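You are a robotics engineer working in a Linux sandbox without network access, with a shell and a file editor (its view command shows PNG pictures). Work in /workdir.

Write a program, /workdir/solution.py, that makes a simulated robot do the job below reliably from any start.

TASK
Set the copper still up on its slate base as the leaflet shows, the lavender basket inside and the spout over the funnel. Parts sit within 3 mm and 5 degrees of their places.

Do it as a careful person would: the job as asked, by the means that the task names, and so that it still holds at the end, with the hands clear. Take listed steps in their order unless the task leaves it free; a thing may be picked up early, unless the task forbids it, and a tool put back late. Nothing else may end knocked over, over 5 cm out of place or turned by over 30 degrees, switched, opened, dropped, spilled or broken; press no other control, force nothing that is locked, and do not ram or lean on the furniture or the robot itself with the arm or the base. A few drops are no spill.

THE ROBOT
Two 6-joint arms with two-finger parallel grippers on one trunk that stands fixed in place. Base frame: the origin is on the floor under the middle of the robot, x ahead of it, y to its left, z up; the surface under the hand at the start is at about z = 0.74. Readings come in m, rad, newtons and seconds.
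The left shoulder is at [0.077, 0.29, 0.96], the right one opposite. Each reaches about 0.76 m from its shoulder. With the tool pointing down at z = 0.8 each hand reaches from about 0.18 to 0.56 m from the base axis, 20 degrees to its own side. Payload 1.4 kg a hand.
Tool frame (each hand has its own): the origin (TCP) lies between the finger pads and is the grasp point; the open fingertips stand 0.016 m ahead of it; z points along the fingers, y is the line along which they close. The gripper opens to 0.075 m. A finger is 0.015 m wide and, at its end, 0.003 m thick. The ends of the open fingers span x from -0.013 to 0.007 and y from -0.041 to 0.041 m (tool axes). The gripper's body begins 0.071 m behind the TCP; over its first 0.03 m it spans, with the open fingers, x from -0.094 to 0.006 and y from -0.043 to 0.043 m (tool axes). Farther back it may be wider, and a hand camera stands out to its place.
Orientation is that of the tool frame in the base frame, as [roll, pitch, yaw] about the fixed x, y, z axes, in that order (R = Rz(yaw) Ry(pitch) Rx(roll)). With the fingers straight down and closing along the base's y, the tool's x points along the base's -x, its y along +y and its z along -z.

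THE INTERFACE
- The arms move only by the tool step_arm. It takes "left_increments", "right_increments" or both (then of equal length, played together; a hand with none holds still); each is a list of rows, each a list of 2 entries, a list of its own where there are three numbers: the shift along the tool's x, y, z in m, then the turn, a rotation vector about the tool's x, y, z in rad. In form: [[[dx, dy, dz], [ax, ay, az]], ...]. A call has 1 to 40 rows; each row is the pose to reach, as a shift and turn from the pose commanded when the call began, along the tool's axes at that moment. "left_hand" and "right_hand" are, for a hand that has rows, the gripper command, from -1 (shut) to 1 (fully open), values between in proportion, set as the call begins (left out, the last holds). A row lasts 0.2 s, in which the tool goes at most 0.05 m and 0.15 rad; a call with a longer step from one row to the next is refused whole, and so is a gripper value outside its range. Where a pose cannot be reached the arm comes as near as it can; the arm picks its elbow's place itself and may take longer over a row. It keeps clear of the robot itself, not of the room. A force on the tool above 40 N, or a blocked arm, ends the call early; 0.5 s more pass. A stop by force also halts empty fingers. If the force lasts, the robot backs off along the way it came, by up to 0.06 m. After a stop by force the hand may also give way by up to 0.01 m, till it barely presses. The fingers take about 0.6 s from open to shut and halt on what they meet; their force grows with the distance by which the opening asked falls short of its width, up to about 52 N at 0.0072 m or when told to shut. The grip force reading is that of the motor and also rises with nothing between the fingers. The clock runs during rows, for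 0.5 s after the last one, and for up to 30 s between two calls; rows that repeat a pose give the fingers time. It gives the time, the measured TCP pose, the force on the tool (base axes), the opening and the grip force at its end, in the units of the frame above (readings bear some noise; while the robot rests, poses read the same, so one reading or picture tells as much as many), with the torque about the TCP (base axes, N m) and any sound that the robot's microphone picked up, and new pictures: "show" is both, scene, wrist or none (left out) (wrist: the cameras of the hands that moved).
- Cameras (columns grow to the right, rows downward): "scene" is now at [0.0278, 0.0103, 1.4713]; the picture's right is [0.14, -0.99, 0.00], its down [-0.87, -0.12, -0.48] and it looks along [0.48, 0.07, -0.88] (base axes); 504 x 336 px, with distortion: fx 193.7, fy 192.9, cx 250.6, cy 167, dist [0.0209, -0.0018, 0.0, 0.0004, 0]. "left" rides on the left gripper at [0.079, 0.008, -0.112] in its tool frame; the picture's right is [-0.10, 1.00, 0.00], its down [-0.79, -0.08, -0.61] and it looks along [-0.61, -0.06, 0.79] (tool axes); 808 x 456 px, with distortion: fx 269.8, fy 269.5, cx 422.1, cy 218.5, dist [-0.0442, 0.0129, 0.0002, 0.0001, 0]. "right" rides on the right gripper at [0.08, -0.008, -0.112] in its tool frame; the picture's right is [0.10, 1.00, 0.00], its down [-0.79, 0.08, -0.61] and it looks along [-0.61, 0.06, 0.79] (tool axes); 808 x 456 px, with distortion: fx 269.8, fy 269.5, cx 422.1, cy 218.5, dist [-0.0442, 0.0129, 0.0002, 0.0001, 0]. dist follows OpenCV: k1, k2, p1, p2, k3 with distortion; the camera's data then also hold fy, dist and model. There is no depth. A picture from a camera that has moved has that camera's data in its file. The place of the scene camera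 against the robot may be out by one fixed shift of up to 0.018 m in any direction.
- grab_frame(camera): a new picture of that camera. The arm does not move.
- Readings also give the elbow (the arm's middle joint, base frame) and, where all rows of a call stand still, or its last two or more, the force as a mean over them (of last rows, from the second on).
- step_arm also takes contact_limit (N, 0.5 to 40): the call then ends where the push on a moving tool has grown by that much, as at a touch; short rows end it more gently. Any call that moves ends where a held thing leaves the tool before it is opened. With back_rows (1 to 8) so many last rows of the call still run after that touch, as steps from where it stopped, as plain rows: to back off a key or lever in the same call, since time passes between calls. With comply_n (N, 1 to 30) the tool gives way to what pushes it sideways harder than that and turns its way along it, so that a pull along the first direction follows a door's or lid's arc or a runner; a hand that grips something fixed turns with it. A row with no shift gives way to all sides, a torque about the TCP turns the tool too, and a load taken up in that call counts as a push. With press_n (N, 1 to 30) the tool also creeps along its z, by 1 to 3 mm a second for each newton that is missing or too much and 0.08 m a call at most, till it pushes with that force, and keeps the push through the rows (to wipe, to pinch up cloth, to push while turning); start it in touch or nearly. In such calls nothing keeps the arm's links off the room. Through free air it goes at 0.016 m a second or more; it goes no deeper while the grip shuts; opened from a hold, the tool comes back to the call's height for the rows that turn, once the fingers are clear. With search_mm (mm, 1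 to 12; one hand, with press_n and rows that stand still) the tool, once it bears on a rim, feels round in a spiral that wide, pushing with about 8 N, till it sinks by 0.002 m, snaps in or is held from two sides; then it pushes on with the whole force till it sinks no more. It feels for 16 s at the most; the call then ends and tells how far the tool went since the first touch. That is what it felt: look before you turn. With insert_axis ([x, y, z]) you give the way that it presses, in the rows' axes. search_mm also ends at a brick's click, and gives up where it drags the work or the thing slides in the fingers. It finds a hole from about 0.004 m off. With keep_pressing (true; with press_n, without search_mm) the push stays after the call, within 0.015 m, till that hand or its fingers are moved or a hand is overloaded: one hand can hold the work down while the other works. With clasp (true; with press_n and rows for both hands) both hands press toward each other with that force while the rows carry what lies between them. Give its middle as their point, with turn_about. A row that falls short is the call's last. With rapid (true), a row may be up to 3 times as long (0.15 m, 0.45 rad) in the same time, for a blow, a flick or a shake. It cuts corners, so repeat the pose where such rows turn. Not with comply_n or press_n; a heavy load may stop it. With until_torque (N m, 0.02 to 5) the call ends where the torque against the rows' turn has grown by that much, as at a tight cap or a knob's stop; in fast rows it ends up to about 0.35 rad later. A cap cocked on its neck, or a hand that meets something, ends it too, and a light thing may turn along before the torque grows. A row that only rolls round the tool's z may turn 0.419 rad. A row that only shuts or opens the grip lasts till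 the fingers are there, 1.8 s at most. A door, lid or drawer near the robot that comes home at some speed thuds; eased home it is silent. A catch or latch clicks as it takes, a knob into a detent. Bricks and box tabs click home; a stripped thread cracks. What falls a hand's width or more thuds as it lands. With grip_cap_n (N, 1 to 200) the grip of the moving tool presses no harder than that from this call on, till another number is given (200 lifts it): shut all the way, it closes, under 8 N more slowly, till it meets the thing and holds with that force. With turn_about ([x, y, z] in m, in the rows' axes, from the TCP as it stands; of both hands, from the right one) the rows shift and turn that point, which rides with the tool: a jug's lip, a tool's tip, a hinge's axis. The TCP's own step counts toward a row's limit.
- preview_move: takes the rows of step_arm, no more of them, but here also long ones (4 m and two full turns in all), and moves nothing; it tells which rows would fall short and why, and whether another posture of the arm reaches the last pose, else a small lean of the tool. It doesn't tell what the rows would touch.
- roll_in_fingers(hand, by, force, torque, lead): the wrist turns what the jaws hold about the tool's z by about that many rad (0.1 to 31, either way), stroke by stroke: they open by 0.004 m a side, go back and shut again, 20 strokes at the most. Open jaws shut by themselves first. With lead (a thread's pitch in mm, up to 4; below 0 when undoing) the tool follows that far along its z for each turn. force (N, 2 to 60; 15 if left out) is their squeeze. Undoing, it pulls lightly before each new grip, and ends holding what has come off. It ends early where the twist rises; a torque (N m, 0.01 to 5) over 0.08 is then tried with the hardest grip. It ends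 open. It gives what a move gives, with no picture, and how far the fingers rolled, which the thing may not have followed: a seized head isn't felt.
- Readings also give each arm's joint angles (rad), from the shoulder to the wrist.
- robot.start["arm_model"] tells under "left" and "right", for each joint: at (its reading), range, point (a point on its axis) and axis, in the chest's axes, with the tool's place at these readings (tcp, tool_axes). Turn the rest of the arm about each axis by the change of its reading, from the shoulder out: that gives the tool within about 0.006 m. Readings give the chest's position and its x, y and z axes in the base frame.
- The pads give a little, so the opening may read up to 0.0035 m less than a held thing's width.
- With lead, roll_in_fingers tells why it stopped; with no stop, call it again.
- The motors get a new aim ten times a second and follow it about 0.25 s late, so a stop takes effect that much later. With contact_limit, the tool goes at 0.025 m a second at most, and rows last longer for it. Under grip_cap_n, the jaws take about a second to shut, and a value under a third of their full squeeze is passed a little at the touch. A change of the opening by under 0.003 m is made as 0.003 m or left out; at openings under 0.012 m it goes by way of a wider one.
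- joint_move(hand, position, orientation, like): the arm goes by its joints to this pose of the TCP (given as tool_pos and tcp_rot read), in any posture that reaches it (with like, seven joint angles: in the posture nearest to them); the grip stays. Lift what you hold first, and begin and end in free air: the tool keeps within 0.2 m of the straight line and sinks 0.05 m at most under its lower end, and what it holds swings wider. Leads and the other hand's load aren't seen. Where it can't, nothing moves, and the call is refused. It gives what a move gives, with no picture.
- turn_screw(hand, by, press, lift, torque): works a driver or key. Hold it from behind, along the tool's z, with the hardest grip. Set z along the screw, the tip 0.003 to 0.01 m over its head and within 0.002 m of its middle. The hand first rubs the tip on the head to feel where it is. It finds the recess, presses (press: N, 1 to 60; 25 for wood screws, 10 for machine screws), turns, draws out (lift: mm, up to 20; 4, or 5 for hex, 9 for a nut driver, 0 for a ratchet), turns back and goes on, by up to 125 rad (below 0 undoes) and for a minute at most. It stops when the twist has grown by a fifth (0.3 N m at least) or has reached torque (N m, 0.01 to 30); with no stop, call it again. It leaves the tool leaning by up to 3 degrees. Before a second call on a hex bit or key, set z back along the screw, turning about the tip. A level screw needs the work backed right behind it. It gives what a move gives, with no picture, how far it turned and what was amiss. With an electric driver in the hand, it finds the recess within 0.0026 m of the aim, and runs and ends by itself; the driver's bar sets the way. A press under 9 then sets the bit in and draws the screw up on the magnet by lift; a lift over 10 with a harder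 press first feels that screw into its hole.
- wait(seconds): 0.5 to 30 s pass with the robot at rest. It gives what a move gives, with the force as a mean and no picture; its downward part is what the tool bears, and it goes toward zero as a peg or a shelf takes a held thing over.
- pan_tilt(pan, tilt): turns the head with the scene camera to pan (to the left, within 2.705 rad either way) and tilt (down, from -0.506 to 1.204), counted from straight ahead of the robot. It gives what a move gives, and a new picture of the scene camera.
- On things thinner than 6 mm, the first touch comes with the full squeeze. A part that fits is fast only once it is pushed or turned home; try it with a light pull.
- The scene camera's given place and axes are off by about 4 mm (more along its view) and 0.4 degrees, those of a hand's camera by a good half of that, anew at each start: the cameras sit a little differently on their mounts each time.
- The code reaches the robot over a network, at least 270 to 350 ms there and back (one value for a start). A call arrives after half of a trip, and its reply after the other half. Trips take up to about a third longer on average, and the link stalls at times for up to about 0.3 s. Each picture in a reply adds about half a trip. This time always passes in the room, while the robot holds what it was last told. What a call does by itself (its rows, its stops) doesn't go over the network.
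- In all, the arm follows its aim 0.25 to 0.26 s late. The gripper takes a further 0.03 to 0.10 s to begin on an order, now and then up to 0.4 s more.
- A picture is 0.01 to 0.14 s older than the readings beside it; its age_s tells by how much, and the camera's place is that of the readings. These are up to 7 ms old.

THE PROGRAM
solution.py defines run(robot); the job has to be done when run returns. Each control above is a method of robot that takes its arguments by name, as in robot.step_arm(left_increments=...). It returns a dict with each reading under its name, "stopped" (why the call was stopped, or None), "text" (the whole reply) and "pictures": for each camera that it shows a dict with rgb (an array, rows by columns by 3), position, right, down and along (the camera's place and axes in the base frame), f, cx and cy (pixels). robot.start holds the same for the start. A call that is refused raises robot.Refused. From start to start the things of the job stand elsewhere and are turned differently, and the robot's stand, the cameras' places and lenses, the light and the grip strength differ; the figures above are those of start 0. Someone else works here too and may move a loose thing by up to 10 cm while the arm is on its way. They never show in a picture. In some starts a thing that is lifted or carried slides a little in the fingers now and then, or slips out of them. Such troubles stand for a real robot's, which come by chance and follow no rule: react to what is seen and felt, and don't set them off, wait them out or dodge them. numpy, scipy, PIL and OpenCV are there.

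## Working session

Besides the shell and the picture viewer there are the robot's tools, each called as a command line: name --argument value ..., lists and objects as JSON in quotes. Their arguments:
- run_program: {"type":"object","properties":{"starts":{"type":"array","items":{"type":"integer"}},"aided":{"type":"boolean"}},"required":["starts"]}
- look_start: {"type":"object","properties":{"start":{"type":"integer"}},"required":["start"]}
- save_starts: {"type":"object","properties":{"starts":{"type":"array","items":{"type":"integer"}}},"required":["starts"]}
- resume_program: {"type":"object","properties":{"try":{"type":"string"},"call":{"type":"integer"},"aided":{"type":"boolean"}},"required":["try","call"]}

Start 0 reads:
time_s: 0.0
left_tool_pos: [0.3056, 0.1362, 1.0083]
left_tcp_rot: [3.135, -0.002, -3.138]
left_force: [-0.3, -0.2, 0.9]
left_ft_torque: [-0.01, 0.0, 0.03]
left_finger_gap: 0.0749
left_grip_force: 0.0
left_joint angles: [0.517, 0.244, 0.0, 1.438, 1.464, 1.576, 0.52]
left_elbow: [0.133, 0.2579, 1.2161]
right_tool_pos: [0.3468, -0.1886, 0.9605]
right_tcp_rot: [3.138, -0.001, -3.141]
right_force: [-0.1, 0.2, -0.3]
right_ft_torque: [0.02, -0.01, -0.02]
right_finger_gap: 0.0749
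right_grip_force: 0.0
right_joint angles: [0.323, 0.297, 0.0, 1.56, 1.285, 1.567, 0.323]
right_elbow: [0.152, -0.269, 1.2119]
chest position: [-0.0, -0.0003, 0.9599]
chest axes: [[1.0, 0.0, 0.0], [0.0, 1.0, 0.0], [0.0, 0.0, 1.0]]
head pan, tilt: [0.14, 1.068]
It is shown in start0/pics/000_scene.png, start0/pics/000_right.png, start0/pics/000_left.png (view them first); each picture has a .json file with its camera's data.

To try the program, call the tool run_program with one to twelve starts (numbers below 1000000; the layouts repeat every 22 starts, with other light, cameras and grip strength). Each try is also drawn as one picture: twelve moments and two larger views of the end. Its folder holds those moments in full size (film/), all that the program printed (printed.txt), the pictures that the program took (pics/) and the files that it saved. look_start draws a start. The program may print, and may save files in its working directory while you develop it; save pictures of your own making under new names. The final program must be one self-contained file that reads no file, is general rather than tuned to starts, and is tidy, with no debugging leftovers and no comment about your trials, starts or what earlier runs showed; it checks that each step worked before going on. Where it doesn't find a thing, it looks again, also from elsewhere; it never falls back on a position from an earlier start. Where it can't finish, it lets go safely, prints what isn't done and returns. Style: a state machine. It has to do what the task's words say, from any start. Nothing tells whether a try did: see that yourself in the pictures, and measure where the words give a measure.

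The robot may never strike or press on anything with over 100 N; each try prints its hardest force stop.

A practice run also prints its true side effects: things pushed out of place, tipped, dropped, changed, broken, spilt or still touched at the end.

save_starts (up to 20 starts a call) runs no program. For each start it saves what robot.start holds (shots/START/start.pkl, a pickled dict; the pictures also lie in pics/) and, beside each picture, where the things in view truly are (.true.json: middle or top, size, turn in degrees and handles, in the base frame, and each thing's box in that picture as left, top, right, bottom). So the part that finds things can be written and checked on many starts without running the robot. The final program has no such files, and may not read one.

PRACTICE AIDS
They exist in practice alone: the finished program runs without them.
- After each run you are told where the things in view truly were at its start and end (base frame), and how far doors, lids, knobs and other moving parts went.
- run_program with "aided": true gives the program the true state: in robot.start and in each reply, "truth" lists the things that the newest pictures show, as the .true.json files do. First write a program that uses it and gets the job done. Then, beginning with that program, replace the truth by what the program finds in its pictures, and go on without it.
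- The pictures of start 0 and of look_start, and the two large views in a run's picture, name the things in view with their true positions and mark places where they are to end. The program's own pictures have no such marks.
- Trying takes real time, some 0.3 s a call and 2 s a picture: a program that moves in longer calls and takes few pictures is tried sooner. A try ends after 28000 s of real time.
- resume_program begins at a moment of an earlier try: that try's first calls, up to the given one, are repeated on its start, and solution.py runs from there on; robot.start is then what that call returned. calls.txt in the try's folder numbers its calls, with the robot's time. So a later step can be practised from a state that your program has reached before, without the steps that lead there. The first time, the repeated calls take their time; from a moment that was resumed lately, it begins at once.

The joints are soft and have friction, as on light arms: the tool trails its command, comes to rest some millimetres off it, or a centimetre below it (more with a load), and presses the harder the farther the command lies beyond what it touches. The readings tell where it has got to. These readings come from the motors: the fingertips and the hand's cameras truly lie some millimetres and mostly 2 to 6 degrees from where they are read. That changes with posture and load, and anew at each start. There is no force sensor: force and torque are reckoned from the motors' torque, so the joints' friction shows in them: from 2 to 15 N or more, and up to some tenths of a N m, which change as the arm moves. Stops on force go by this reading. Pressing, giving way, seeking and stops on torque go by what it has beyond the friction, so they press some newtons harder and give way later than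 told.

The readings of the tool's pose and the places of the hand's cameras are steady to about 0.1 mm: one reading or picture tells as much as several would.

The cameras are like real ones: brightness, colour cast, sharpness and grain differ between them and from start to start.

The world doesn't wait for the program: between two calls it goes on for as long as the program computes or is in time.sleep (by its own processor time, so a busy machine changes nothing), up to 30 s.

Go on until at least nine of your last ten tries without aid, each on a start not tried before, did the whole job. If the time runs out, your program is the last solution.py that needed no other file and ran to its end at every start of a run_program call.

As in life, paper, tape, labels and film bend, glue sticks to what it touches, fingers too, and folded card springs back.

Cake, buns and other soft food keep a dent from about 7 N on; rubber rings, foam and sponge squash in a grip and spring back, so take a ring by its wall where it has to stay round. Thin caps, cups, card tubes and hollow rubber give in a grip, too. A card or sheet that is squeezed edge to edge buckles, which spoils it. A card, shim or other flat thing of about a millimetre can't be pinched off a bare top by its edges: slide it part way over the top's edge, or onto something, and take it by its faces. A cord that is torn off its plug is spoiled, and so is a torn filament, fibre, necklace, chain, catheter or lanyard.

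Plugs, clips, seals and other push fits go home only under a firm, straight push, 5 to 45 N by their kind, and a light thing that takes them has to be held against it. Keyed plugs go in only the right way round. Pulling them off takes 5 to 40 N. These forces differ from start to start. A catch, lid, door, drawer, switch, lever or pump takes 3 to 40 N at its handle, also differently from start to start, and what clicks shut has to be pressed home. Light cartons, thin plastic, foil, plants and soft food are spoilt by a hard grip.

```bash
cd /workdir; ls -laR . | head -50; cat start0/pics/*.json; nproc; free -g; python3 -c "import cv2, numpy, scipy; print(cv2.__version__, numpy.__version__, scipy.__version__)"; pip list 2>/dev/null
```

```text
.:
total 16
drwxr-xr-x  4 agent agent 4096 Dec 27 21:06 .
drwxr-xr-x 22 root  root  4096 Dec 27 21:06 ..
drwxr-xr-x  2 agent agent 4096 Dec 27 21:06 pics
drwxr-xr-x  3 agent agent 4096 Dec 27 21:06 start0

./pics:
total 8
drwxr-xr-x 2 agent agent 4096 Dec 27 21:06 .
drwxr-xr-x 4 agent agent 4096 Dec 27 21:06 ..

./start0:
total 12
drwxr-xr-x 3 agent agent 4096 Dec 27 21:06 .
drwxr-xr-x 4 agent agent 4096 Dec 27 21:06 ..
drwxr-xr-x 2 agent agent 4096 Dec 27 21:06 pics

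./start0/pics:
total 1216
drwxr-xr-x 2 agent agent   4096 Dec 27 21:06 .
drwxr-xr-x 3 agent agent   4096 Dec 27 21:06 ..
-rw-r--r-- 1 agent agent    277 Jan  1  1970 000_left.json
-rw-r--r-- 1 agent agent 469498 Jan  1  1970 000_left.png
-rw-r--r-- 1 agent agent    276 Jan  1  1970 000_right.json
-rw-r--r-- 1 agent agent 498742 Jan  1  1970 000_right.png
-rw-r--r-- 1 agent agent    273 Jan  1  1970 000_scene.json
-rw-r--r-- 1 agent agent 250062 Jan  1  1970 000_scene.png
{"position": [0.2264, 0.1432, 1.1205], "right": [0.0935, 0.9956, 0.0069], "down": [0.7873, -0.0782, 0.6117], "along": [0.6095, -0.0517, -0.7911], "f": 269.8, "cx": 422.1, "cy": 218.5, "fy": 269.5, "dist": [-0.0442, 0.0129, 0.0002, 0.0001, 0], "model": "radial", "age_s": 0.031}{"position": [0.2666, -0.1963, 1.0726], "right": [-0.0976, 0.9952, 0.0017], "down": [0.7868, 0.076, 0.6124], "along": [0.6094, 0.0611, -0.7906], "f": 269.8, "cx": 422.1, "cy": 218.5, "fy": 269.5, "dist": [-0.0442, 0.0129, 0.0002, 0.0001, 0], "model": "radial", "age_s": 0.038}{"position": [0.0278, 0.0103, 1.4713], "right": [0.1389, -0.9903, 0.0], "down": [-0.8679, -0.1218, -0.4816], "along": [0.4769, 0.0669, -0.8764], "f": 193.7, "cx": 250.6, "cy": 167.0, "fy": 192.9, "dist": [0.0209, -0.0018, 0.0, 0.0004, 0], "model": "radial", "age_s": 0.031}2
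               total        used        free      shared  buff/cache   available
Mem:               3           0           3           0           0           3
Swap:              0           0           0
4.12.0 2.3.5 1.16.1
```

View /workdir/start0/pics/000_scene.png

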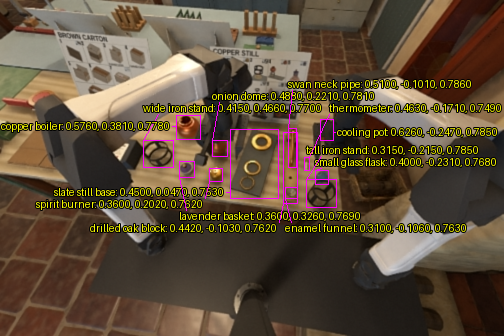

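View /workdir/start0/pics/000_right.png

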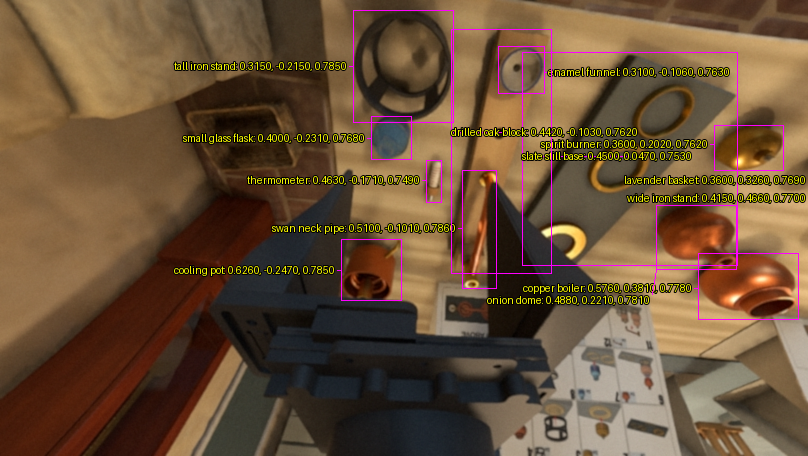

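View /workdir/start0/pics/000_left.png

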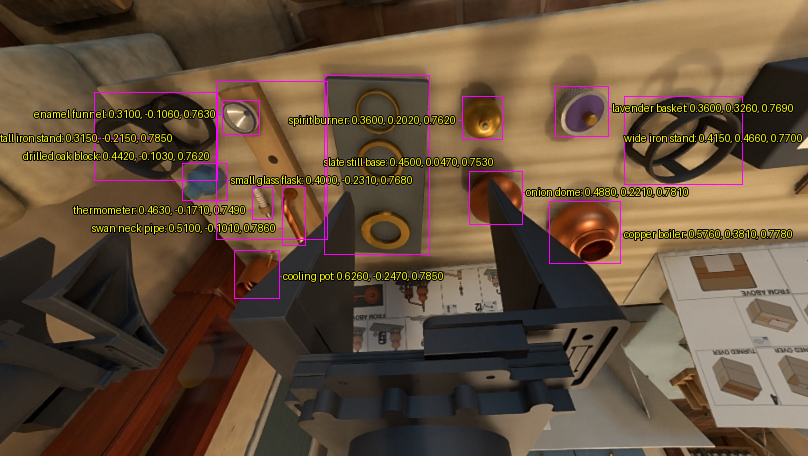

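save_starts --starts '[0,1,2,3,4,5,6,7,8,9,10,11,12,13,14,15,16,17,18,19]'

```text
shots/0: start.pkl, pics/000_scene.true.json, pics/000_right.true.json, pics/000_left.true.json
shots/1: start.pkl, pics/000_scene.true.json, pics/000_right.true.json, pics/000_left.true.json
shots/2: start.pkl, pics/000_scene.true.json, pics/000_right.true.json, pics/000_left.true.json
shots/3: start.pkl, pics/000_scene.true.json, pics/000_right.true.json, pics/000_left.true.json
shots/4: start.pkl, pics/000_scene.true.json, pics/000_right.true.json, pics/000_left.true.json
shots/5: start.pkl, pics/000_scene.true.json, pics/000_right.true.json, pics/000_left.true.json
shots/6: start.pkl, pics/000_scene.true.json, pics/000_right.true.json, pics/000_left.true.json
shots/7: start.pkl, pics/000_scene.true.json, pics/000_right.true.json, pics/000_left.true.json
shots/8: start.pkl, pics/000_scene.true.json, pics/000_right.true.json, pics/000_left.true.json
shots/9: start.pkl, pics/000_scene.true.json, pics/000_right.true.json, pics/000_left.true.json
shots/10: start.pkl, pics/000_scene.true.json, pics/000_right.true.json, pics/000_left.true.json
shots/11: start.pkl, pics/000_scene.true.json, pics/000_right.true.json, pics/000_left.true.json
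shots/12: start.pkl, pics/000_scene.true.json, pics/000_right.true.json, pics/000_left.true.json
shots/13: start.pkl, pics/000_scene.true.json, pics/000_right.true.json, pics/000_left.true.json
shots/14: start.pkl, pics/000_scene.true.json, pics/000_right.true.json, pics/000_left.true.json
shots/15: start.pkl, pics/000_scene.true.json, pics/000_right.true.json, pics/000_left.true.json
shots/16: start.pkl, pics/000_scene.true.json, pics/000_right.true.json, pics/000_left.true.json
shots/17: start.pkl, pics/000_scene.true.json, pics/000_right.true.json, pics/000_left.true.json
shots/18: start.pkl, pics/000_scene.true.json, pics/000_right.true.json, pics/000_left.true.json
shots/19: start.pkl, pics/000_scene.true.json, pics/000_right.true.json, pics/000_left.true.json
```

look_start --start 1

```text
time_s: 0.0
left_tool_pos: [0.264, 0.0694, 0.9956]
left_tcp_rot: [3.126, -0.005, -3.14]
left_force: [0.4, 0.7, 0.0]
left_ft_torque: [0.05, 0.02, -0.04]
left_finger_gap: 0.0751
left_grip_force: 0.0
left_joint angles: [0.752, 0.271, 0.0, 1.456, 1.429, 1.58, 0.754]
left_elbow: [0.1259, 0.238, 1.214]
right_tool_pos: [0.3203, -0.2313, 1.026]
right_tcp_rot: [3.138, 0.002, 3.14]
right_force: [0.6, 0.4, 0.4]
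right_ft_torque: [0.01, 0.01, -0.01]
right_finger_gap: 0.0751
right_grip_force: 0.1
right_joint angles: [0.22, 0.164, 0.0, 1.464, 1.51, 1.567, 0.222]
right_elbow: [0.1219, -0.286, 1.22]
chest position: [-0.0, 0.0, 0.9601]
chest axes: [[1.0, 0.0, 0.0], [0.0, 1.0, 0.0], [0.0, 0.0, 1.0]]
head pan, tilt: [-0.061, 1.098]
pictures: runs/002_start1/pics/000_scene.png, runs/002_start1/pics/000_right.png, runs/002_start1/pics/000_left.png
```

```bash
cd /workdir; ls -R shots/0 runs; cat shots/0/pics/000_scene.true.json; python3 -c "
import pickle
s=pickle.load(open('shots/0/start.pkl','rb'))
for k,v in s.items():
    if k=='pictures':
        for c,p in v.items(): print(c,{a:(b if a!='rgb' else b.shape) for a,b in p.items()})
    else: print(k,':',v)
"
```

```text
runs:
002_start1

runs/002_start1:
pics

runs/002_start1/pics:
000_left.json
000_left.png
000_right.json
000_right.png
000_scene.json
000_scene.png

shots/0:
pics
start.pkl

shots/0/pics:
000_left.json
000_left.png
000_left.true.json
000_right.json
000_right.png
000_right.true.json
000_scene.json
000_scene.png
000_scene.true.json
{"time_s": 0.0, "things": [{"name": "slate still base", "centre": [0.45, 0.047, 0.753], "size": [0.315, 0.13, 0.026], "yaw": 171.0, "tilt": 0, "foot_top_z": [0.74, 0.766], "box": [230, 129, 278, 198]}, {"name": "spirit burner", "centre": [0.36, 0.202, 0.762], "size": [0.05, 0.05, 0.044], "yaw": 77.0, "tilt": 0, "foot_top_z": [0.74, 0.784], "box": [209, 168, 222, 181]}, {"name": "wide iron stand", "centre": [0.415, 0.466, 0.77], "size": [0.102, 0.102, 0.06], "yaw": 68.0, "tilt": 0, "foot_top_z": [0.74, 0.8], "box": [143, 140, 173, 167]}, {"name": "copper boiler", "centre": [0.576, 0.381, 0.778], "size": [0.112, 0.112, 0.077], "yaw": -153.0, "tilt": 0, "foot_top_z": [0.74, 0.817], "box": [176,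 115, 200, 139]}, {"name": "lavender basket", "centre": [0.36, 0.326, 0.769], "size": [0.056, 0.056, 0.059], "yaw": -141.0, "tilt": 0, "foot_top_z": [0.74, 0.799], "box": [179, 161, 194, 177]}, {"name": "onion dome", "centre": [0.488, 0.221, 0.781], "size": [0.087, 0.087, 0.083], "yaw": -79.0, "tilt": 0, "foot_top_z": [0.74, 0.823], "box": [212, 140, 227, 156]}, {"name": "small glass flask", "centre": [0.4, -0.231, 0.768], "size": [0.044, 0.044, 0.056], "yaw": 108.0, "tilt": 0, "foot_top_z": [0.74, 0.796], "box": [315, 170, 328, 184]}, {"name": "enamel funnel", "centre": [0.31, -0.106, 0.763], "size": [0.042, 0.042, 0.034], "yaw": -88.0, "tilt": 0, "foot_top_z": [0.746, 0.78], "box": [285, 187, 297, 198]}, {"name": "tall iron stand", "centre": [0.315, -0.215, 0.785], "size": [0.081, 0.081, 0.09], "yaw": -92.0, "tilt": 0, "foot_top_z": [0.74, 0.83], "box": [306, 179, 336, 207]}, {"name": "cooling pot", "centre": [0.626, -0.247, 0.785], "size": [0.117, 0.083, 0.09], "yaw": 143.0, "tilt": 0, "foot_top_z": [0.74, 0.83], "box": [320, 119, 333, 140]}, {"name": "swan neck pipe", "centre": [0.51, -0.101, 0.786], "size": [0.161, 0.021, 0.078], "yaw": -178.0, "tilt": 0, "foot_top_z": [0.747, 0.825], "box": [288, 128, 296, 167]}, {"name": "thermometer", "centre": [0.463, -0.171, 0.749], "size": [0.019, 0.019, 0.062], "yaw": -91.0, "tilt": 96, "foot_top_z": [0.734, 0.763], "box": [304, 157, 309, 170]}, {"name": "drilled oak block", "centre": [0.442, -0.103, 0.762], "size": [0.325, 0.048, 0.045], "yaw": -178.0, "tilt": 0, "foot_top_z": [0.74, 0.785], "box": [283, 132, 297, 203]}]}stopped : None
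text : time_s: 0.0
left_tool_pos: [0.3056, 0.1362, 1.0083]
left_tcp_rot: [3.135, -0.002, -3.138]
left_force: [-0.3, -0.2, 0.9]
left_ft_torque: [-0.01, 0.0, 0.03]
left_finger_gap: 0.0749
left_grip_force: 0.0
left_joint angles: [0.517, 0.244, 0.0, 1.438, 1.464, 1.576, 0.52]
left_elbow: [0.133, 0.2579, 1.2161]
right_tool_pos: [0.3468, -0.1886, 0.9605]
right_tcp_rot: [3.138, -0.001, -3.141]
right_force: [-0.1, 0.2, -0.3]
right_ft_torque: [0.02, -0.01, -0.02]
right_finger_gap: 0.0749
right_grip_force: 0.0
right_joint angles: [0.323, 0.297, 0.0, 1.56, 1.285, 1.567, 0.323]
right_elbow: [0.152, -0.269, 1.2119]
chest position: [-0.0, -0.0003, 0.9599]
chest axes: [[1.0, 0.0, 0.0], [0.0, 1.0, 0.0], [0.0, 0.0, 1.0]]
head pan, tilt: [0.14, 1.068]
time_s : 0.0
left_tool_pos : [0.3056, 0.1362, 1.0083]
left_tcp_rot : [3.135, -0.002, -3.138]
left_force : [-0.3, -0.2, 0.9]
left_ft_torque : [-0.01, 0.0, 0.03]
left_finger_gap : 0.0749
left_grip_force : 0.0
left_joint angles : [0.517, 0.244, 0.0, 1.438, 1.464, 1.576, 0.52]
left_elbow : [0.133, 0.2579, 1.2161]
right_tool_pos : [0.3468, -0.1886, 0.9605]
right_tcp_rot : [3.138, -0.001, -3.141]
right_force : [-0.1, 0.2, -0.3]
right_ft_torque : [0.02, -0.01, -0.02]
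right_finger_gap : 0.0749
right_grip_force : 0.0
right_joint angles : [0.323, 0.297, 0.0, 1.56, 1.285, 1.567, 0.323]
right_elbow : [0.152, -0.269, 1.2119]
chest position : [-0.0, -0.0003, 0.9599]
chest axes : [[1.0, 0.0, 0.0], [0.0, 1.0, 0.0], [0.0, 0.0, 1.0]]
head pan, tilt : [0.14, 1.068]
scene {'position': array([0.0278, 0.0103, 1.4713]), 'right': array([ 0.1389, -0.9903,  0.    ]), 'down': array([-0.8679, -0.1218, -0.4816]), 'along': array([ 0.4769,  0.0669, -0.8764]), 'f': 193.7, 'cx': 250.6, 'cy': 167.0, 'fy': 192.9, 'dist': array([ 0.0209, -0.0018,  0.    ,  0.0004,  0.    ]), 'model': 'radial', 'age_s': 0.031, 'rgb': (336, 504, 3)}
right {'position': array([ 0.2666, -0.1963,  1.0726]), 'right': array([-0.0976,  0.9952,  0.0017]), 'down': array([0.7868, 0.076 , 0.6124]), 'along': array([ 0.6094,  0.0611, -0.7906]), 'f': 269.8, 'cx': 422.1, 'cy': 218.5, 'fy': 269.5, 'dist': array([-0.0442,  0.0129,  0.0002,  0.0001,  0.    ]), 'model': 'radial', 'age_s': 0.038, 'rgb': (456, 808, 3)}
left {'position': array([0.2264, 0.1432, 1.1205]), 'right': array([0.0935, 0.9956, 0.0069]), 'down': array([ 0.7873, -0.0782,  0.6117]), 'along': array([ 0.6095, -0.0517, -0.7911]), 'f': 269.8, 'cx': 422.1, 'cy': 218.5, 'fy': 269.5, 'dist': array([-0.0442,  0.0129,  0.0002,  0.0001,  0.    ]), 'model': 'radial', 'age_s': 0.031, 'rgb': (456, 808, 3)}
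arm_model : {'left': {'at': [0.51749, 0.24435, 0.0, 1.43763, 1.46468, 1.5769, 0.52063], 'range': [[-2.58309, 3.01942], [-1.53589, 2.05949], [0.0, 0.0], [0.03491, 3.05433], [-1.53589, 1.53589], [0.03491, 3.10669], [-2.05949, 2.05949]], 'point': [[0.06, 0.3, -0.0409], [0.0774, 0.2901, 0.0], [0.0774, 0.2901, 0.0], [0.1329, 0.2585, 0.2562], [0.3503, 0.1347, 0.2886], [0.3843, 0.1154, 0.2144], [0.3499, 0.1352, 0.1793]], 'axis': [[0.0, 0.0, -1.0], [0.4947, 0.8691, 0.0], [0.0, 0.0, 0.0], [0.4947, 0.8691, 0.0], [0.4947, 0.8691, 0.0], [0.8691, -0.4947, -0.0051], [0.0015, -0.0078, 1.0]], 'slides': [False, False, False, False, False, False, False], 'tcp': [0.3057, 0.1361, 0.0484], 'tool_axes': [[-1.0, -0.0032, 0.0015], [-0.0032, 1.0, 0.0078], [-0.0015, 0.0078, -1.0]]}, 'right': {'at': [0.32306, 0.29688, 0.0, 1.56085, 1.28439, 1.56765, 0.32376], 'range': [[-2.58309, 3.01942], [-1.53589, 2.05949], [0.0, 0.0], [0.03491, 3.05433], [-1.53589, 1.53589], [0.03491, 3.10669], [-2.05949, 2.05949]], 'point': [[0.06, -0.3, -0.0409], [0.079, -0.2936, 0.0], [0.079, -0.2936, 0.0], [0.1522, -0.2691, 0.2525], [0.3911, -0.1891, 0.2407], [0.4285, -0.1766, 0.1667], [0.391, -0.189, 0.1314]], 'axis': [[0.0, 0.0, 1.0], [-0.3175, 0.9482, 0.0], [0.0, 0.0, 0.0], [-0.3175, 0.9482, 0.0], [-0.3175, 0.9482, 0.0], [-0.9483, -0.3175, 0.0005], [-0.0014, 0.0027, -1.0]], 'slides': [False, False, False, False, False, False, False], 'tcp': [0.3468, -0.1886, 0.0004], 'tool_axes': [[-1.0, 0.0006, 0.0014], [0.0006, 1.0, 0.0027], [-0.0014, 0.0027, -1.0]]}}
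```

View /workdir/runs/002_start1/pics/000_scene.png

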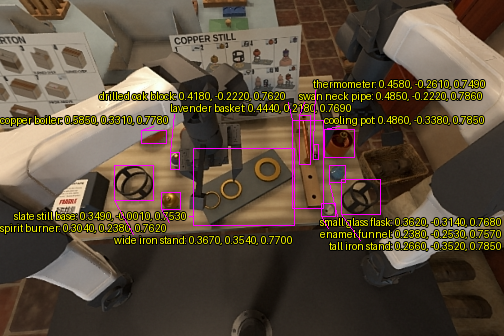

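save_starts --starts '[20,21,22,23,24,25,26,27,28,29,30,31,32,33,34,35,36,37,38,39]'

```text
shots/20: start.pkl, pics/000_scene.true.json, pics/000_right.true.json, pics/000_left.true.json
shots/21: start.pkl, pics/000_scene.true.json, pics/000_right.true.json, pics/000_left.true.json
shots/22: start.pkl, pics/000_scene.true.json, pics/000_right.true.json, pics/000_left.true.json
shots/23: start.pkl, pics/000_scene.true.json, pics/000_right.true.json, pics/000_left.true.json
shots/24: start.pkl, pics/000_scene.true.json, pics/000_right.true.json, pics/000_left.true.json
shots/25: start.pkl, pics/000_scene.true.json, pics/000_right.true.json, pics/000_left.true.json
shots/26: start.pkl, pics/000_scene.true.json, pics/000_right.true.json, pics/000_left.true.json
shots/27: start.pkl, pics/000_scene.true.json, pics/000_right.true.json, pics/000_left.true.json
shots/28: start.pkl, pics/000_scene.true.json, pics/000_right.true.json, pics/000_left.true.json
shots/29: start.pkl, pics/000_scene.true.json, pics/000_right.true.json, pics/000_left.true.json
shots/30: start.pkl, pics/000_scene.true.json, pics/000_right.true.json, pics/000_left.true.json
shots/31: start.pkl, pics/000_scene.true.json, pics/000_right.true.json, pics/000_left.true.json
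shots/32: start.pkl, pics/000_scene.true.json, pics/000_right.true.json, pics/000_left.true.json
shots/33: start.pkl, pics/000_scene.true.json, pics/000_right.true.json, pics/000_left.true.json
shots/34: start.pkl, pics/000_scene.true.json, pics/000_right.true.json, pics/000_left.true.json
shots/35: start.pkl, pics/000_scene.true.json, pics/000_right.true.json, pics/000_left.true.json
shots/36: start.pkl, pics/000_scene.true.json, pics/000_right.true.json, pics/000_left.true.json
shots/37: start.pkl, pics/000_scene.true.json, pics/000_right.true.json, pics/000_left.true.json
shots/38: start.pkl, pics/000_scene.true.json, pics/000_right.true.json, pics/000_left.true.json
shots/39: start.pkl, pics/000_scene.true.json, pics/000_right.true.json, pics/000_left.true.json
```

```bash
cd /workdir; python3 -c "
import json,glob
names=None
for s in range(0,24):
    d={}
    for c in ['scene','left','right']:
        for t in json.load(open(f'shots/{s}/pics/000_{c}.true.json'))['things']:
            d[t['name']]=t
    print('--',s)
    for n in sorted(d):
        t=d[n]; print('   %-18s'%n,t['centre'],t['size'],t['yaw'],t['tilt'],t['foot_top_z'], {k:v for k,v in t.items() if k not in ('name','centre','size','yaw','tilt','foot_top_z','box')} or '')
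" | head -200
```

```text
-- 0
   cooling pot        [0.626, -0.247, 0.785] [0.117, 0.083, 0.09] 143.0 0 [0.74, 0.83] 
   copper boiler      [0.576, 0.381, 0.778] [0.112, 0.112, 0.077] -153.0 0 [0.74, 0.817] 
   drilled oak block  [0.442, -0.103, 0.762] [0.325, 0.048, 0.045] -178.0 0 [0.74, 0.785] 
   enamel funnel      [0.31, -0.106, 0.763] [0.042, 0.042, 0.034] -88.0 0 [0.746, 0.78] 
   lavender basket    [0.36, 0.326, 0.769] [0.056, 0.056, 0.059] -141.0 0 [0.74, 0.799] 
   onion dome         [0.488, 0.221, 0.781] [0.087, 0.087, 0.083] -79.0 0 [0.74, 0.823] 
   slate still base   [0.45, 0.047, 0.753] [0.315, 0.13, 0.026] 171.0 0 [0.74, 0.766] 
   small glass flask  [0.4, -0.231, 0.768] [0.044, 0.044, 0.056] 108.0 0 [0.74, 0.796] 
   spirit burner      [0.36, 0.202, 0.762] [0.05, 0.05, 0.044] 77.0 0 [0.74, 0.784] 
   swan neck pipe     [0.51, -0.101, 0.786] [0.161, 0.021, 0.078] -178.0 0 [0.747, 0.825] 
   tall iron stand    [0.315, -0.215, 0.785] [0.081, 0.081, 0.09] -92.0 0 [0.74, 0.83] 
   thermometer        [0.463, -0.171, 0.749] [0.019, 0.019, 0.062] -91.0 96 [0.734, 0.763] 
   wide iron stand    [0.415, 0.466, 0.77] [0.102, 0.102, 0.06] 68.0 0 [0.74, 0.8] 
-- 1
   cooling pot        [0.486, -0.338, 0.785] [0.117, 0.083, 0.09] 3.0 0 [0.74, 0.83] 
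   copper boiler      [0.585, 0.331, 0.778] [0.112, 0.112, 0.077] 120.0 0 [0.74, 0.817] 
   drilled oak block  [0.418, -0.222, 0.762] [0.325, 0.048, 0.045] -180.0 0 [0.74, 0.785] 
   enamel funnel      [0.238, -0.253, 0.757] [0.042, 0.042, 0.034] 169.0 0 [0.74, 0.774] 
   lavender basket    [0.444, 0.218, 0.769] [0.056, 0.056, 0.059] -2.0 0 [0.74, 0.799] 
   onion dome         [0.542, 0.178, 0.781] [0.087, 0.087, 0.083] -86.0 0 [0.74, 0.823] 
   slate still base   [0.349, -0.001, 0.753] [0.315, 0.13, 0.026] 117.0 0 [0.74, 0.766] 
   small glass flask  [0.362, -0.314, 0.768] [0.044, 0.044, 0.056] 178.0 0 [0.74, 0.796] 
   spirit burner      [0.304, 0.238, 0.762] [0.05, 0.05, 0.044] -112.0 0 [0.74, 0.784] 
   swan neck pipe     [0.485, -0.222, 0.786] [0.161, 0.021, 0.078] 180.0 0 [0.747, 0.825] 
   tall iron stand    [0.266, -0.352, 0.785] [0.081, 0.081, 0.09] -89.0 0 [0.74, 0.83] 
   thermometer        [0.458, -0.261, 0.749] [0.019, 0.019, 0.062] 79.0 96 [0.734, 0.763] 
   wide iron stand    [0.367, 0.354, 0.77] [0.102, 0.102, 0.06] 86.0 0 [0.74, 0.8] 
-- 2
   address label      [0.36, 0.66, 0.815] [0.076, 0.114, 0.0] -90.0 0 [0.814, 0.816] Traceback (most recent call last):
  File "<string>", line 11, in <module>
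    t=d[n]; print('   %-18s'%n,t['centre'],t['size'],t['yaw'],t['tilt'],t['foot_top_z'], {k:v for k,v in t.items() if k not in ('name','centre','size','yaw','tilt','foot_top_z','box')} or '')
                                           ~^^^^^^^^
KeyError: 'size'
```

```bash
cd /workdir; mkdir -p tmp; python3 -c "
import cv2, numpy as np
for k in range(2):
    ims=[cv2.imread(f'shots/{s}/pics/000_scene.png') for s in range(k*12,k*12+12)]
    m=np.vstack([np.hstack(ims[i*3:i*3+3]) for i in range(4)])
    cv2.imwrite(f'tmp/scenes{k}.png',m)
"
```

```text
(no output)
```

View /workdir/tmp/scenes0.png

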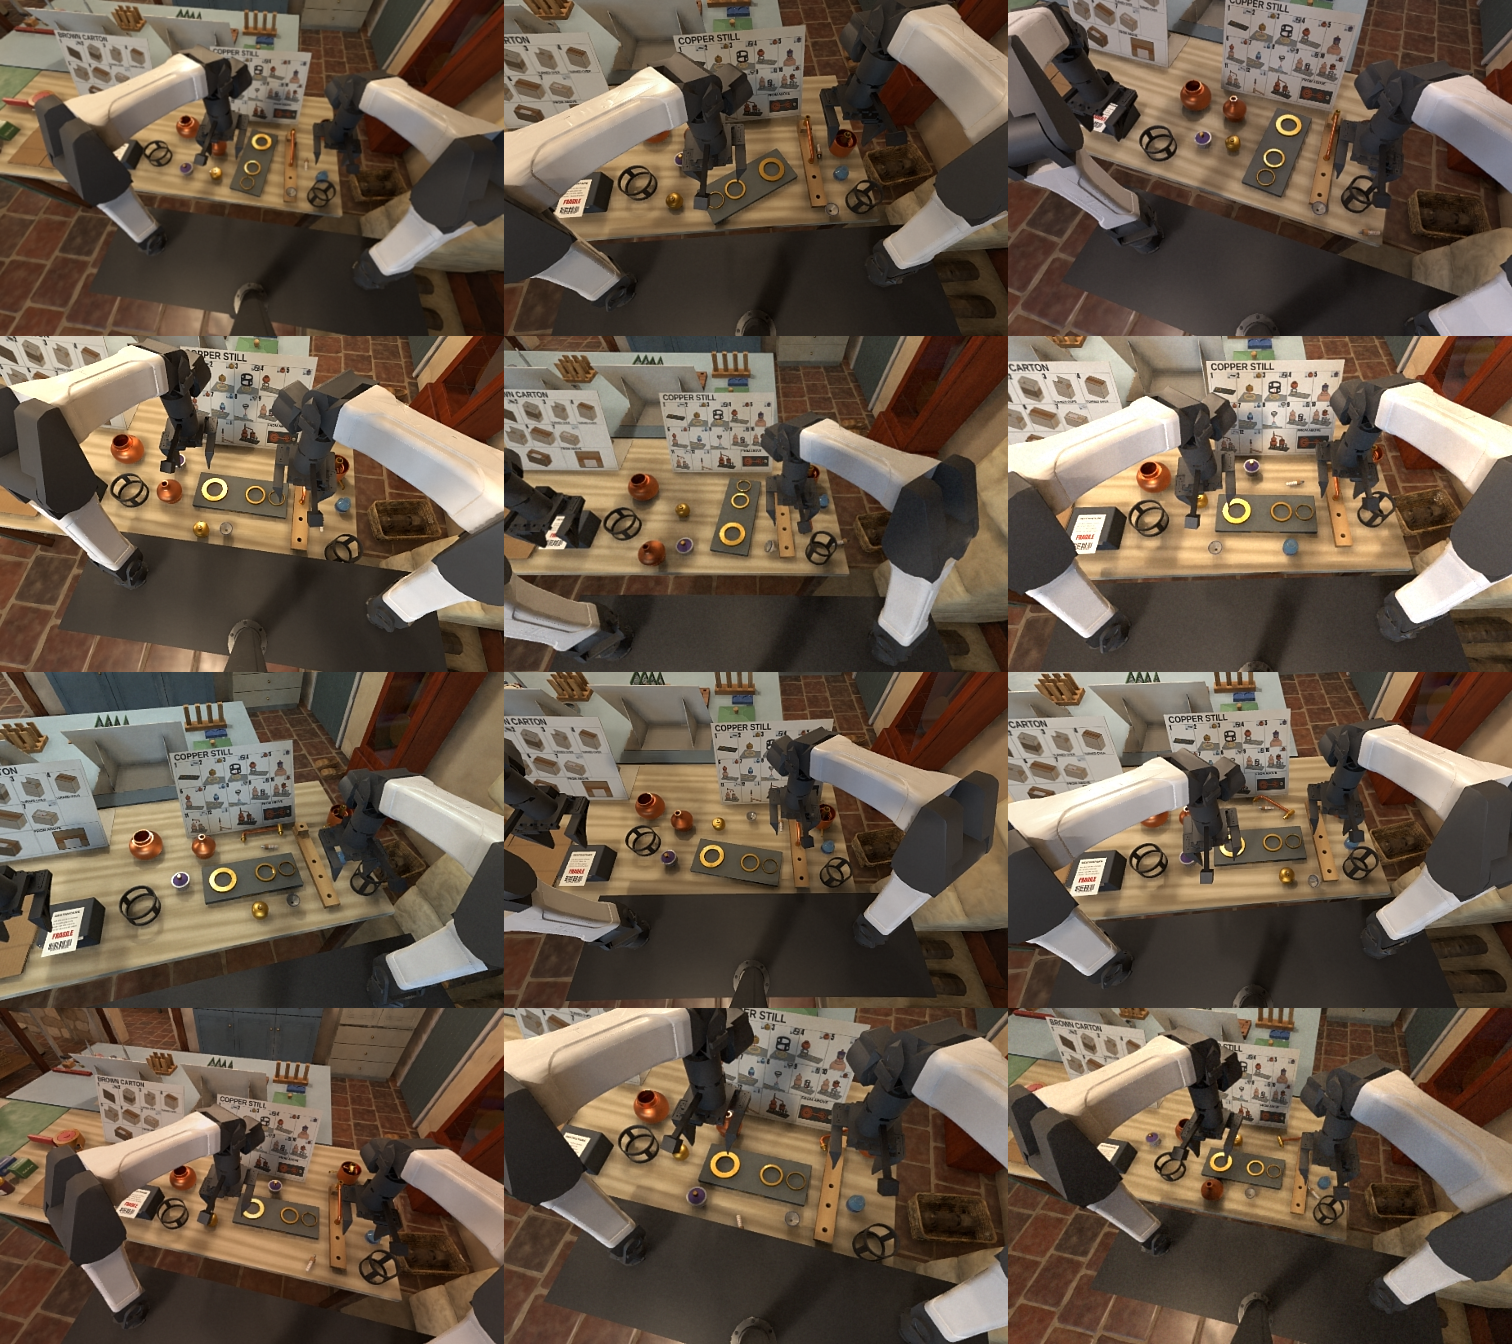

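```bash
cd /workdir; cat > tmp/tab.py <<'E'
import json,glob,sys
D={}
for s in range(0,40):
    d={}
    for c in ['scene','left','right']:
        for t in json.load(open(f'shots/{s}/pics/000_{c}.true.json'))['things']:
            d[t['name']]=t
    D[s]=d
names=sorted({n for d in D.values() for n in d})
print(names)
for n in names:
    if not any(k in n for k in sys.argv[1:]): continue
    print(n, {tuple(d[n].get('size',[])) for d in D.values() if n in d})
    for s in range(22):
        t=D[s].get(n); 
        t2=D.get(s+22,{}).get(n)
        f=lambda t: (t.get('centre'),t.get('yaw'),t.get('tilt'),t.get('foot_top_z')) if t else None
        print('  ',s,f(t),'|',f(t2))
E
python3 tmp/tab.py slate pipe funnel thermo oak
```

```text
['address label', 'brown carton right bottom flap', 'brown carton right wall', 'cooling pot', 'copper boiler', 'drilled oak block', 'enamel funnel', 'label feeder', 'lavender basket', 'leaflet', 'onion dome', 'slate still base', 'small glass flask', 'spirit burner', 'swan neck pipe', 'tall iron stand', 'thermometer', 'wide iron stand']
drilled oak block {(0.325, 0.048, 0.045)}
   0 ([0.442, -0.103, 0.762], -178.0, 0, [0.74, 0.785]) | ([0.442, -0.103, 0.762], -178.0, 0, [0.74, 0.785])
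   1 ([0.418, -0.222, 0.762], -180.0, 0, [0.74, 0.785]) | ([0.418, -0.222, 0.762], -180.0, 0, [0.74, 0.785])
   2 ([0.471, -0.057, 0.762], -177.0, 0, [0.74, 0.785]) | ([0.471, -0.057, 0.762], -177.0, 0, [0.74, 0.785])
   3 ([0.368, -0.122, 0.762], -180.0, 0, [0.74, 0.785]) | ([0.368, -0.122, 0.762], -180.0, 0, [0.74, 0.785])
   4 ([0.466, -0.107, 0.762], -178.0, 0, [0.74, 0.785]) | None
   5 ([0.436, -0.269, 0.762], -180.0, 0, [0.74, 0.785]) | ([0.436, -0.269, 0.762], -180.0, 0, [0.74, 0.785])
   6 ([0.468, -0.322, 0.762], -180.0, 0, [0.74, 0.785]) | ([0.468, -0.322, 0.762], -180.0, 0, [0.74, 0.785])
   7 ([0.368, -0.172, 0.762], -180.0, 0, [0.74, 0.785]) | ([0.368, -0.172, 0.762], -180.0, 0, [0.74, 0.785])
   8 ([0.418, -0.272, 0.762], -180.0, 0, [0.74, 0.785]) | ([0.418, -0.272, 0.762], -180.0, 0, [0.74, 0.785])
   9 ([0.468, -0.222, 0.762], -180.0, 0, [0.74, 0.785]) | ([0.468, -0.222, 0.762], -180.0, 0, [0.74, 0.785])
   10 ([0.368, -0.122, 0.762], -180.0, 0, [0.74, 0.785]) | ([0.368, -0.122, 0.762], -180.0, 0, [0.74, 0.785])
   11 ([0.422, -0.08, 0.762], -179.0, 0, [0.74, 0.785]) | ([0.422, -0.08, 0.762], -179.0, 0, [0.74, 0.785])
   12 ([0.418, -0.172, 0.762], -180.0, 0, [0.74, 0.785]) | ([0.418, -0.172, 0.762], -180.0, 0, [0.74, 0.785])
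   13 ([0.467, -0.172, 0.762], -180.0, 0, [0.74, 0.785]) | ([0.467, -0.172, 0.762], -180.0, 0, [0.74, 0.785])
   14 ([0.37, -0.105, 0.762], 179.0, 0, [0.74, 0.785]) | ([0.37, -0.105, 0.762], 179.0, 0, [0.74, 0.785])
   15 ([0.367, -0.172, 0.762], 180.0, 0, [0.74, 0.785]) | ([0.367, -0.172, 0.762], 180.0, 0, [0.74, 0.785])
   16 ([0.381, -0.228, 0.762], 179.0, 0, [0.74, 0.785]) | ([0.381, -0.228, 0.762], 179.0, 0, [0.74, 0.785])
   17 ([0.431, -0.225, 0.762], 179.0, 0, [0.74, 0.785]) | ([0.431, -0.225, 0.762], 179.0, 0, [0.74, 0.785])
   18 ([0.368, -0.222, 0.762], -180.0, 0, [0.74, 0.785]) | None
   19 ([0.455, -0.237, 0.762], -179.0, 0, [0.74, 0.785]) | None
   20 ([0.368, -0.172, 0.762], -180.0, 0, [0.74, 0.785]) | None
   21 ([0.518, -0.172, 0.762], -180.0, 0, [0.74, 0.785]) | None
enamel funnel {(0.042, 0.042, 0.034)}
   0 ([0.31, -0.106, 0.763], -88.0, 0, [0.746, 0.78]) | ([0.31, -0.106, 0.763], -88.0, 0, [0.746, 0.78])
   1 ([0.238, -0.253, 0.757], 169.0, 0, [0.74, 0.774]) | ([0.238, -0.253, 0.757], 169.0, 0, [0.74, 0.774])
   2 ([0.293, -0.068, 0.757], -118.0, 0, [0.74, 0.774]) | ([0.293, -0.068, 0.757], -118.0, 0, [0.74, 0.774])
   3 ([0.235, 0.109, 0.757], 126.0, 0, [0.74, 0.774]) | ([0.235, 0.109, 0.757], 126.0, 0, [0.74, 0.774])
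   4 ([0.337, -0.065, 0.753], -175.0, 57, [0.72, 0.785]) | ([0.337, -0.065, 0.753], -175.0, 57, [0.72, 0.785])
   5 ([0.272, 0.11, 0.757], -24.0, 0, [0.74, 0.774]) | ([0.272, 0.11, 0.757], -24.0, 0, [0.74, 0.774])
   6 ([0.338, -0.205, 0.757], 10.0, 0, [0.74, 0.774]) | ([0.338, -0.205, 0.757], 10.0, 0, [0.74, 0.774])
   7 ([0.483, 0.0, 0.757], 84.0, 0, [0.74, 0.774]) | ([0.483, 0.0, 0.757], 84.0, 0, [0.74, 0.774])
   8 ([0.259, -0.226, 0.752], -49.0, 57, [0.721, 0.784]) | ([0.259, -0.226, 0.752], -49.0, 57, [0.721, 0.784])
   9 ([0.61, -0.295, 0.757], -85.0, 0, [0.74, 0.774]) | ([0.61, -0.295, 0.757], -85.0, 0, [0.74, 0.774])
   10 ([0.239, -0.032, 0.757], -169.0, 0, [0.74, 0.774]) | ([0.239, -0.032, 0.757], -169.0, 0, [0.74, 0.774])
   11 ([0.294, 0.096, 0.757], 148.0, 0, [0.74, 0.774]) | ([0.294, 0.096, 0.757], 148.0, 0, [0.74, 0.774])
   12 ([0.267, -0.05, 0.757], 171.0, 0, [0.74, 0.774]) | ([0.267, -0.05, 0.757], 171.0, 0, [0.74, 0.774])
   13 ([0.315, -0.128, 0.753], -30.0, 56, [0.719, 0.787]) | ([0.315, -0.128, 0.753], -30.0, 56, [0.719, 0.787])
   14 ([0.215, 0.151, 0.757], -122.0, 0, [0.74, 0.774]) | ([0.215, 0.151, 0.757], -122.0, 0, [0.74, 0.774])
   15 ([0.236, -0.087, 0.757], -91.0, 0, [0.74, 0.774]) | ([0.236, -0.087, 0.757], -91.0, 0, [0.74, 0.774])
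   16 ([0.215, 0.004, 0.757], -152.0, 0, [0.74, 0.774]) | ([0.215, 0.004, 0.757], -152.0, 0, [0.74, 0.774])
   17 ([0.304, -0.025, 0.757], -178.0, 0, [0.74, 0.774]) | ([0.304, -0.025, 0.757], -178.0, 0, [0.74, 0.774])
   18 ([0.178, -0.155, 0.757], 91.0, 0, [0.74, 0.774]) | None
   19 ([0.323, -0.238, 0.763], -89.0, 0, [0.746, 0.78]) | None
   20 ([0.209, 0.079, 0.757], -12.0, 0, [0.74, 0.774]) | None
   21 ([0.401, 0.005, 0.757], 94.0, 0, [0.74, 0.774]) | None
slate still base {(0.315, 0.13, 0.026)}
   0 ([0.45, 0.047, 0.753], 171.0, 0, [0.74, 0.766]) | ([0.45, 0.047, 0.753], 171.0, 0, [0.74, 0.766])
   1 ([0.349, -0.001, 0.753], 117.0, 0, [0.74, 0.766]) | ([0.349, -0.001, 0.753], 117.0, 0, [0.74, 0.766])
   2 ([0.461, 0.097, 0.753], 176.0, 0, [0.74, 0.766]) | ([0.461, 0.097, 0.753], 176.0, 0, [0.74, 0.766])
   3 ([0.369, 0.082, 0.753], -90.0, 0, [0.74, 0.766]) | ([0.369, 0.082, 0.753], -90.0, 0, [0.74, 0.766])
   4 ([0.473, 0.057, 0.753], -9.0, 0, [0.74, 0.766]) | ([0.473, 0.057, 0.753], -9.0, 0, [0.74, 0.766])
   5 ([0.39, -0.042, 0.753], -93.0, 0, [0.74, 0.766]) | ([0.39, -0.042, 0.753], -93.0, 0, [0.74, 0.766])
   6 ([0.455, -0.102, 0.753], -90.0, 0, [0.74, 0.766]) | ([0.455, -0.102, 0.753], -90.0, 0, [0.74, 0.766])
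   7 ([0.301, 0.053, 0.753], -101.0, 0, [0.74, 0.766]) | ([0.301, 0.053, 0.753], -101.0, 0, [0.74, 0.766])
   8 ([0.405, -0.052, 0.753], -90.0, 0, [0.74, 0.766]) | ([0.405, -0.052, 0.753], -90.0, 0, [0.74, 0.766])
   9 ([0.455, -0.002, 0.753], -90.0, 0, [0.74, 0.766]) | ([0.455, -0.002, 0.753], -90.0, 0, [0.74, 0.766])
   10 ([0.355, 0.098, 0.753], -90.0, 0, [0.74, 0.766]) | ([0.355, 0.098, 0.753], -90.0, 0, [0.74, 0.766])
   11 ([0.405, 0.148, 0.753], -90.0, 0, [0.74, 0.766]) | ([0.405, 0.148, 0.753], -90.0, 0, [0.74, 0.766])
   12 ([0.403, 0.031, 0.753], -92.0, 0, [0.74, 0.766]) | ([0.403, 0.031, 0.753], -92.0, 0, [0.74, 0.766])
   13 ([0.455, 0.048, 0.753], -90.0, 0, [0.74, 0.766]) | ([0.455, 0.048, 0.753], -90.0, 0, [0.74, 0.766])
   14 ([0.344, 0.034, 0.753], 2.0, 0, [0.74, 0.766]) | ([0.344, 0.034, 0.753], 2.0, 0, [0.74, 0.766])
   15 ([0.356, 0.044, 0.753], -86.0, 0, [0.74, 0.766]) | ([0.356, 0.044, 0.753], -86.0, 0, [0.74, 0.766])
   16 ([0.326, -0.011, 0.753], 89.0, 0, [0.74, 0.766]) | ([0.326, -0.011, 0.753], 89.0, 0, [0.74, 0.766])
   17 ([0.416, 0.011, 0.753], -88.0, 0, [0.74, 0.766]) | ([0.416, 0.011, 0.753], -88.0, 0, [0.74, 0.766])
   18 ([0.386, -0.025, 0.753], 38.0, 0, [0.74, 0.766]) | None
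   19 ([0.45, -0.007, 0.753], -89.0, 0, [0.74, 0.766]) | None
   20 ([0.34, 0.04, 0.753], -92.0, 0, [0.74, 0.766]) | None
   21 ([0.512, 0.06, 0.753], -91.0, 0, [0.74, 0.766]) | None
swan neck pipe {(0.161, 0.021, 0.078)}
   0 ([0.51, -0.101, 0.786], -178.0, 0, [0.747, 0.825]) | ([0.51, -0.101, 0.786], -178.0, 0, [0.747, 0.825])
   1 ([0.485, -0.222, 0.786], 180.0, 0, [0.747, 0.825]) | ([0.485, -0.222, 0.786], 180.0, 0, [0.747, 0.825])
   2 ([0.538, -0.053, 0.786], -177.0, 0, [0.747, 0.825]) | ([0.538, -0.053, 0.786], -177.0, 0, [0.747, 0.825])
   3 ([0.435, -0.122, 0.786], 180.0, 0, [0.747, 0.825]) | ([0.435, -0.122, 0.786], 180.0, 0, [0.747, 0.825])
   4 ([0.471, -0.188, 0.75], -169.0, 91, [0.739, 0.762]) | ([0.471, -0.188, 0.75], -169.0, 91, [0.739, 0.762])
   5 ([0.503, -0.269, 0.786], -180.0, 0, [0.747, 0.825]) | ([0.503, -0.269, 0.786], -180.0, 0, [0.747, 0.825])
   6 ([0.629, -0.181, 0.75], 81.0, 91, [0.739, 0.762]) | ([0.629, -0.181, 0.75], 81.0, 91, [0.739, 0.762])
   7 ([0.435, -0.172, 0.786], 180.0, 0, [0.747, 0.825]) | ([0.435, -0.172, 0.786], 180.0, 0, [0.747, 0.825])
   8 ([0.572, -0.121, 0.75], 40.0, 91, [0.739, 0.762]) | ([0.572, -0.121, 0.75], 40.0, 91, [0.739, 0.762])
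   9 ([0.535, -0.222, 0.786], 180.0, 0, [0.747, 0.825]) | ([0.535, -0.222, 0.786], 180.0, 0, [0.747, 0.825])
   10 ([0.549, -0.136, 0.75], 117.0, 91, [0.739, 0.762]) | ([0.549, -0.136, 0.75], 117.0, 91, [0.739, 0.762])
   11 ([0.574, -0.047, 0.75], -64.0, 91, [0.739, 0.762]) | ([0.574, -0.047, 0.75], -64.0, 91, [0.739, 0.762])
   12 ([0.485, -0.172, 0.786], 180.0, 0, [0.747, 0.825]) | ([0.485, -0.172, 0.786], 180.0, 0, [0.747, 0.825])
   13 ([0.57, -0.158, 0.759], 80.0, 59, [0.724, 0.794]) | ([0.57, -0.158, 0.759], 80.0, 59, [0.724, 0.794])
   14 ([0.437, -0.107, 0.786], 179.0, 0, [0.747, 0.825]) | ([0.437, -0.107, 0.786], 179.0, 0, [0.747, 0.825])
   15 ([0.47, -0.147, 0.759], 115.0, 59, [0.724, 0.794]) | ([0.47, -0.147, 0.759], 115.0, 59, [0.724, 0.794])
   16 ([0.448, -0.229, 0.786], 179.0, 0, [0.747, 0.825]) | ([0.448, -0.229, 0.786], 179.0, 0, [0.747, 0.825])
   17 ([0.465, -0.197, 0.777], 173.0, 2, [0.735, 0.818]) | ([0.465, -0.197, 0.777], 173.0, 2, [0.735, 0.818])
   18 ([0.435, -0.222, 0.786], 180.0, 0, [0.747, 0.825]) | None
   19 ([0.616, -0.092, 0.75], 105.0, 91, [0.739, 0.762]) | None
   20 ([0.492, -0.013, 0.75], -76.0, 91, [0.739, 0.762]) | None
   21 ([0.655, 0.051, 0.75], 92.0, 91, [0.739, 0.762]) | None
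thermometer {(0.019, 0.019, 0.062)}
   0 ([0.463, -0.171, 0.749], -91.0, 96, [0.734, 0.763]) | ([0.463, -0.171, 0.749], -91.0, 96, [0.734, 0.763])
   1 ([0.458, -0.261, 0.749], 79.0, 96, [0.734, 0.763]) | ([0.458, -0.261, 0.749], 79.0, 96, [0.734, 0.763])
   2 ([0.277, -0.217, 0.749], 17.0, 96, [0.734, 0.763]) | ([0.277, -0.217, 0.749], 17.0, 96, [0.734, 0.763])
   3 ([0.307, -0.191, 0.749], -81.0, 96, [0.734, 0.763]) | ([0.307, -0.191, 0.749], -81.0, 96, [0.734, 0.763])
   4 ([0.36, -0.301, 0.749], 14.0, 96, [0.736, 0.762]) | ([0.36, -0.301, 0.749], 14.0, 96, [0.736, 0.762])
   5 ([0.503, -0.146, 0.749], -176.0, 96, [0.734, 0.763]) | ([0.503, -0.146, 0.749], -176.0, 96, [0.734, 0.763])
   6 ([0.564, -0.192, 0.749], -5.0, 96, [0.734, 0.763]) | ([0.564, -0.192, 0.749], -5.0, 96, [0.734, 0.763])
   7 ([0.459, -0.117, 0.749], -90.0, 96, [0.734, 0.763]) | ([0.459, -0.117, 0.749], -90.0, 96, [0.734, 0.763])
   8 ([0.567, -0.094, 0.749], -11.0, 96, [0.732, 0.765]) | ([0.567, -0.094, 0.749], -11.0, 96, [0.732, 0.765])
   9 ([0.304, -0.137, 0.749], -112.0, 96, [0.734, 0.763]) | ([0.304, -0.137, 0.749], -112.0, 96, [0.734, 0.763])
   10 ([0.193, 0.099, 0.749], 119.0, 96, [0.734, 0.763]) | ([0.193, 0.099, 0.749], 119.0, 96, [0.734, 0.763])
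   11 ([0.353, -0.133, 0.749], -49.0, 96, [0.732, 0.765]) | ([0.353, -0.133, 0.749], -49.0, 96, [0.732, 0.765])
   12 ([0.551, -0.034, 0.749], 107.0, 96, [0.734, 0.763]) | ([0.551, -0.034, 0.749], 107.0, 96, [0.734, 0.763])
   13 ([0.582, -0.045, 0.749], -40.0, 96, [0.734, 0.763]) | ([0.582, -0.045, 0.749], -40.0, 96, [0.734, 0.763])
   14 ([0.521, -0.046, 0.749], 95.0, 96, [0.734, 0.763]) | ([0.521, -0.046, 0.749], 95.0, 96, [0.734, 0.763])
   15 ([0.212, -0.024, 0.749], -79.0, 96, [0.734, 0.763]) | ([0.212, -0.024, 0.749], -79.0, 96, [0.734, 0.763])
   16 ([0.481, -0.14, 0.749], -89.0, 96, [0.734, 0.763]) | ([0.481, -0.14, 0.749], -89.0, 96, [0.734, 0.763])
   17 ([0.236, 0.06, 0.749], -55.0, 96, [0.734, 0.763]) | ([0.236, 0.06, 0.749], -55.0, 96, [0.734, 0.763])
   18 ([0.189, -0.231, 0.749], 1.0, 96, [0.734, 0.763]) | None
   19 ([0.319, -0.067, 0.749], -135.0, 96, [0.734, 0.763]) | None
   20 ([0.208, 0.004, 0.749], -168.0, 96, [0.734, 0.763]) | None
   21 ([0.364, -0.099, 0.749], -96.0, 96, [0.734, 0.763]) | None
```

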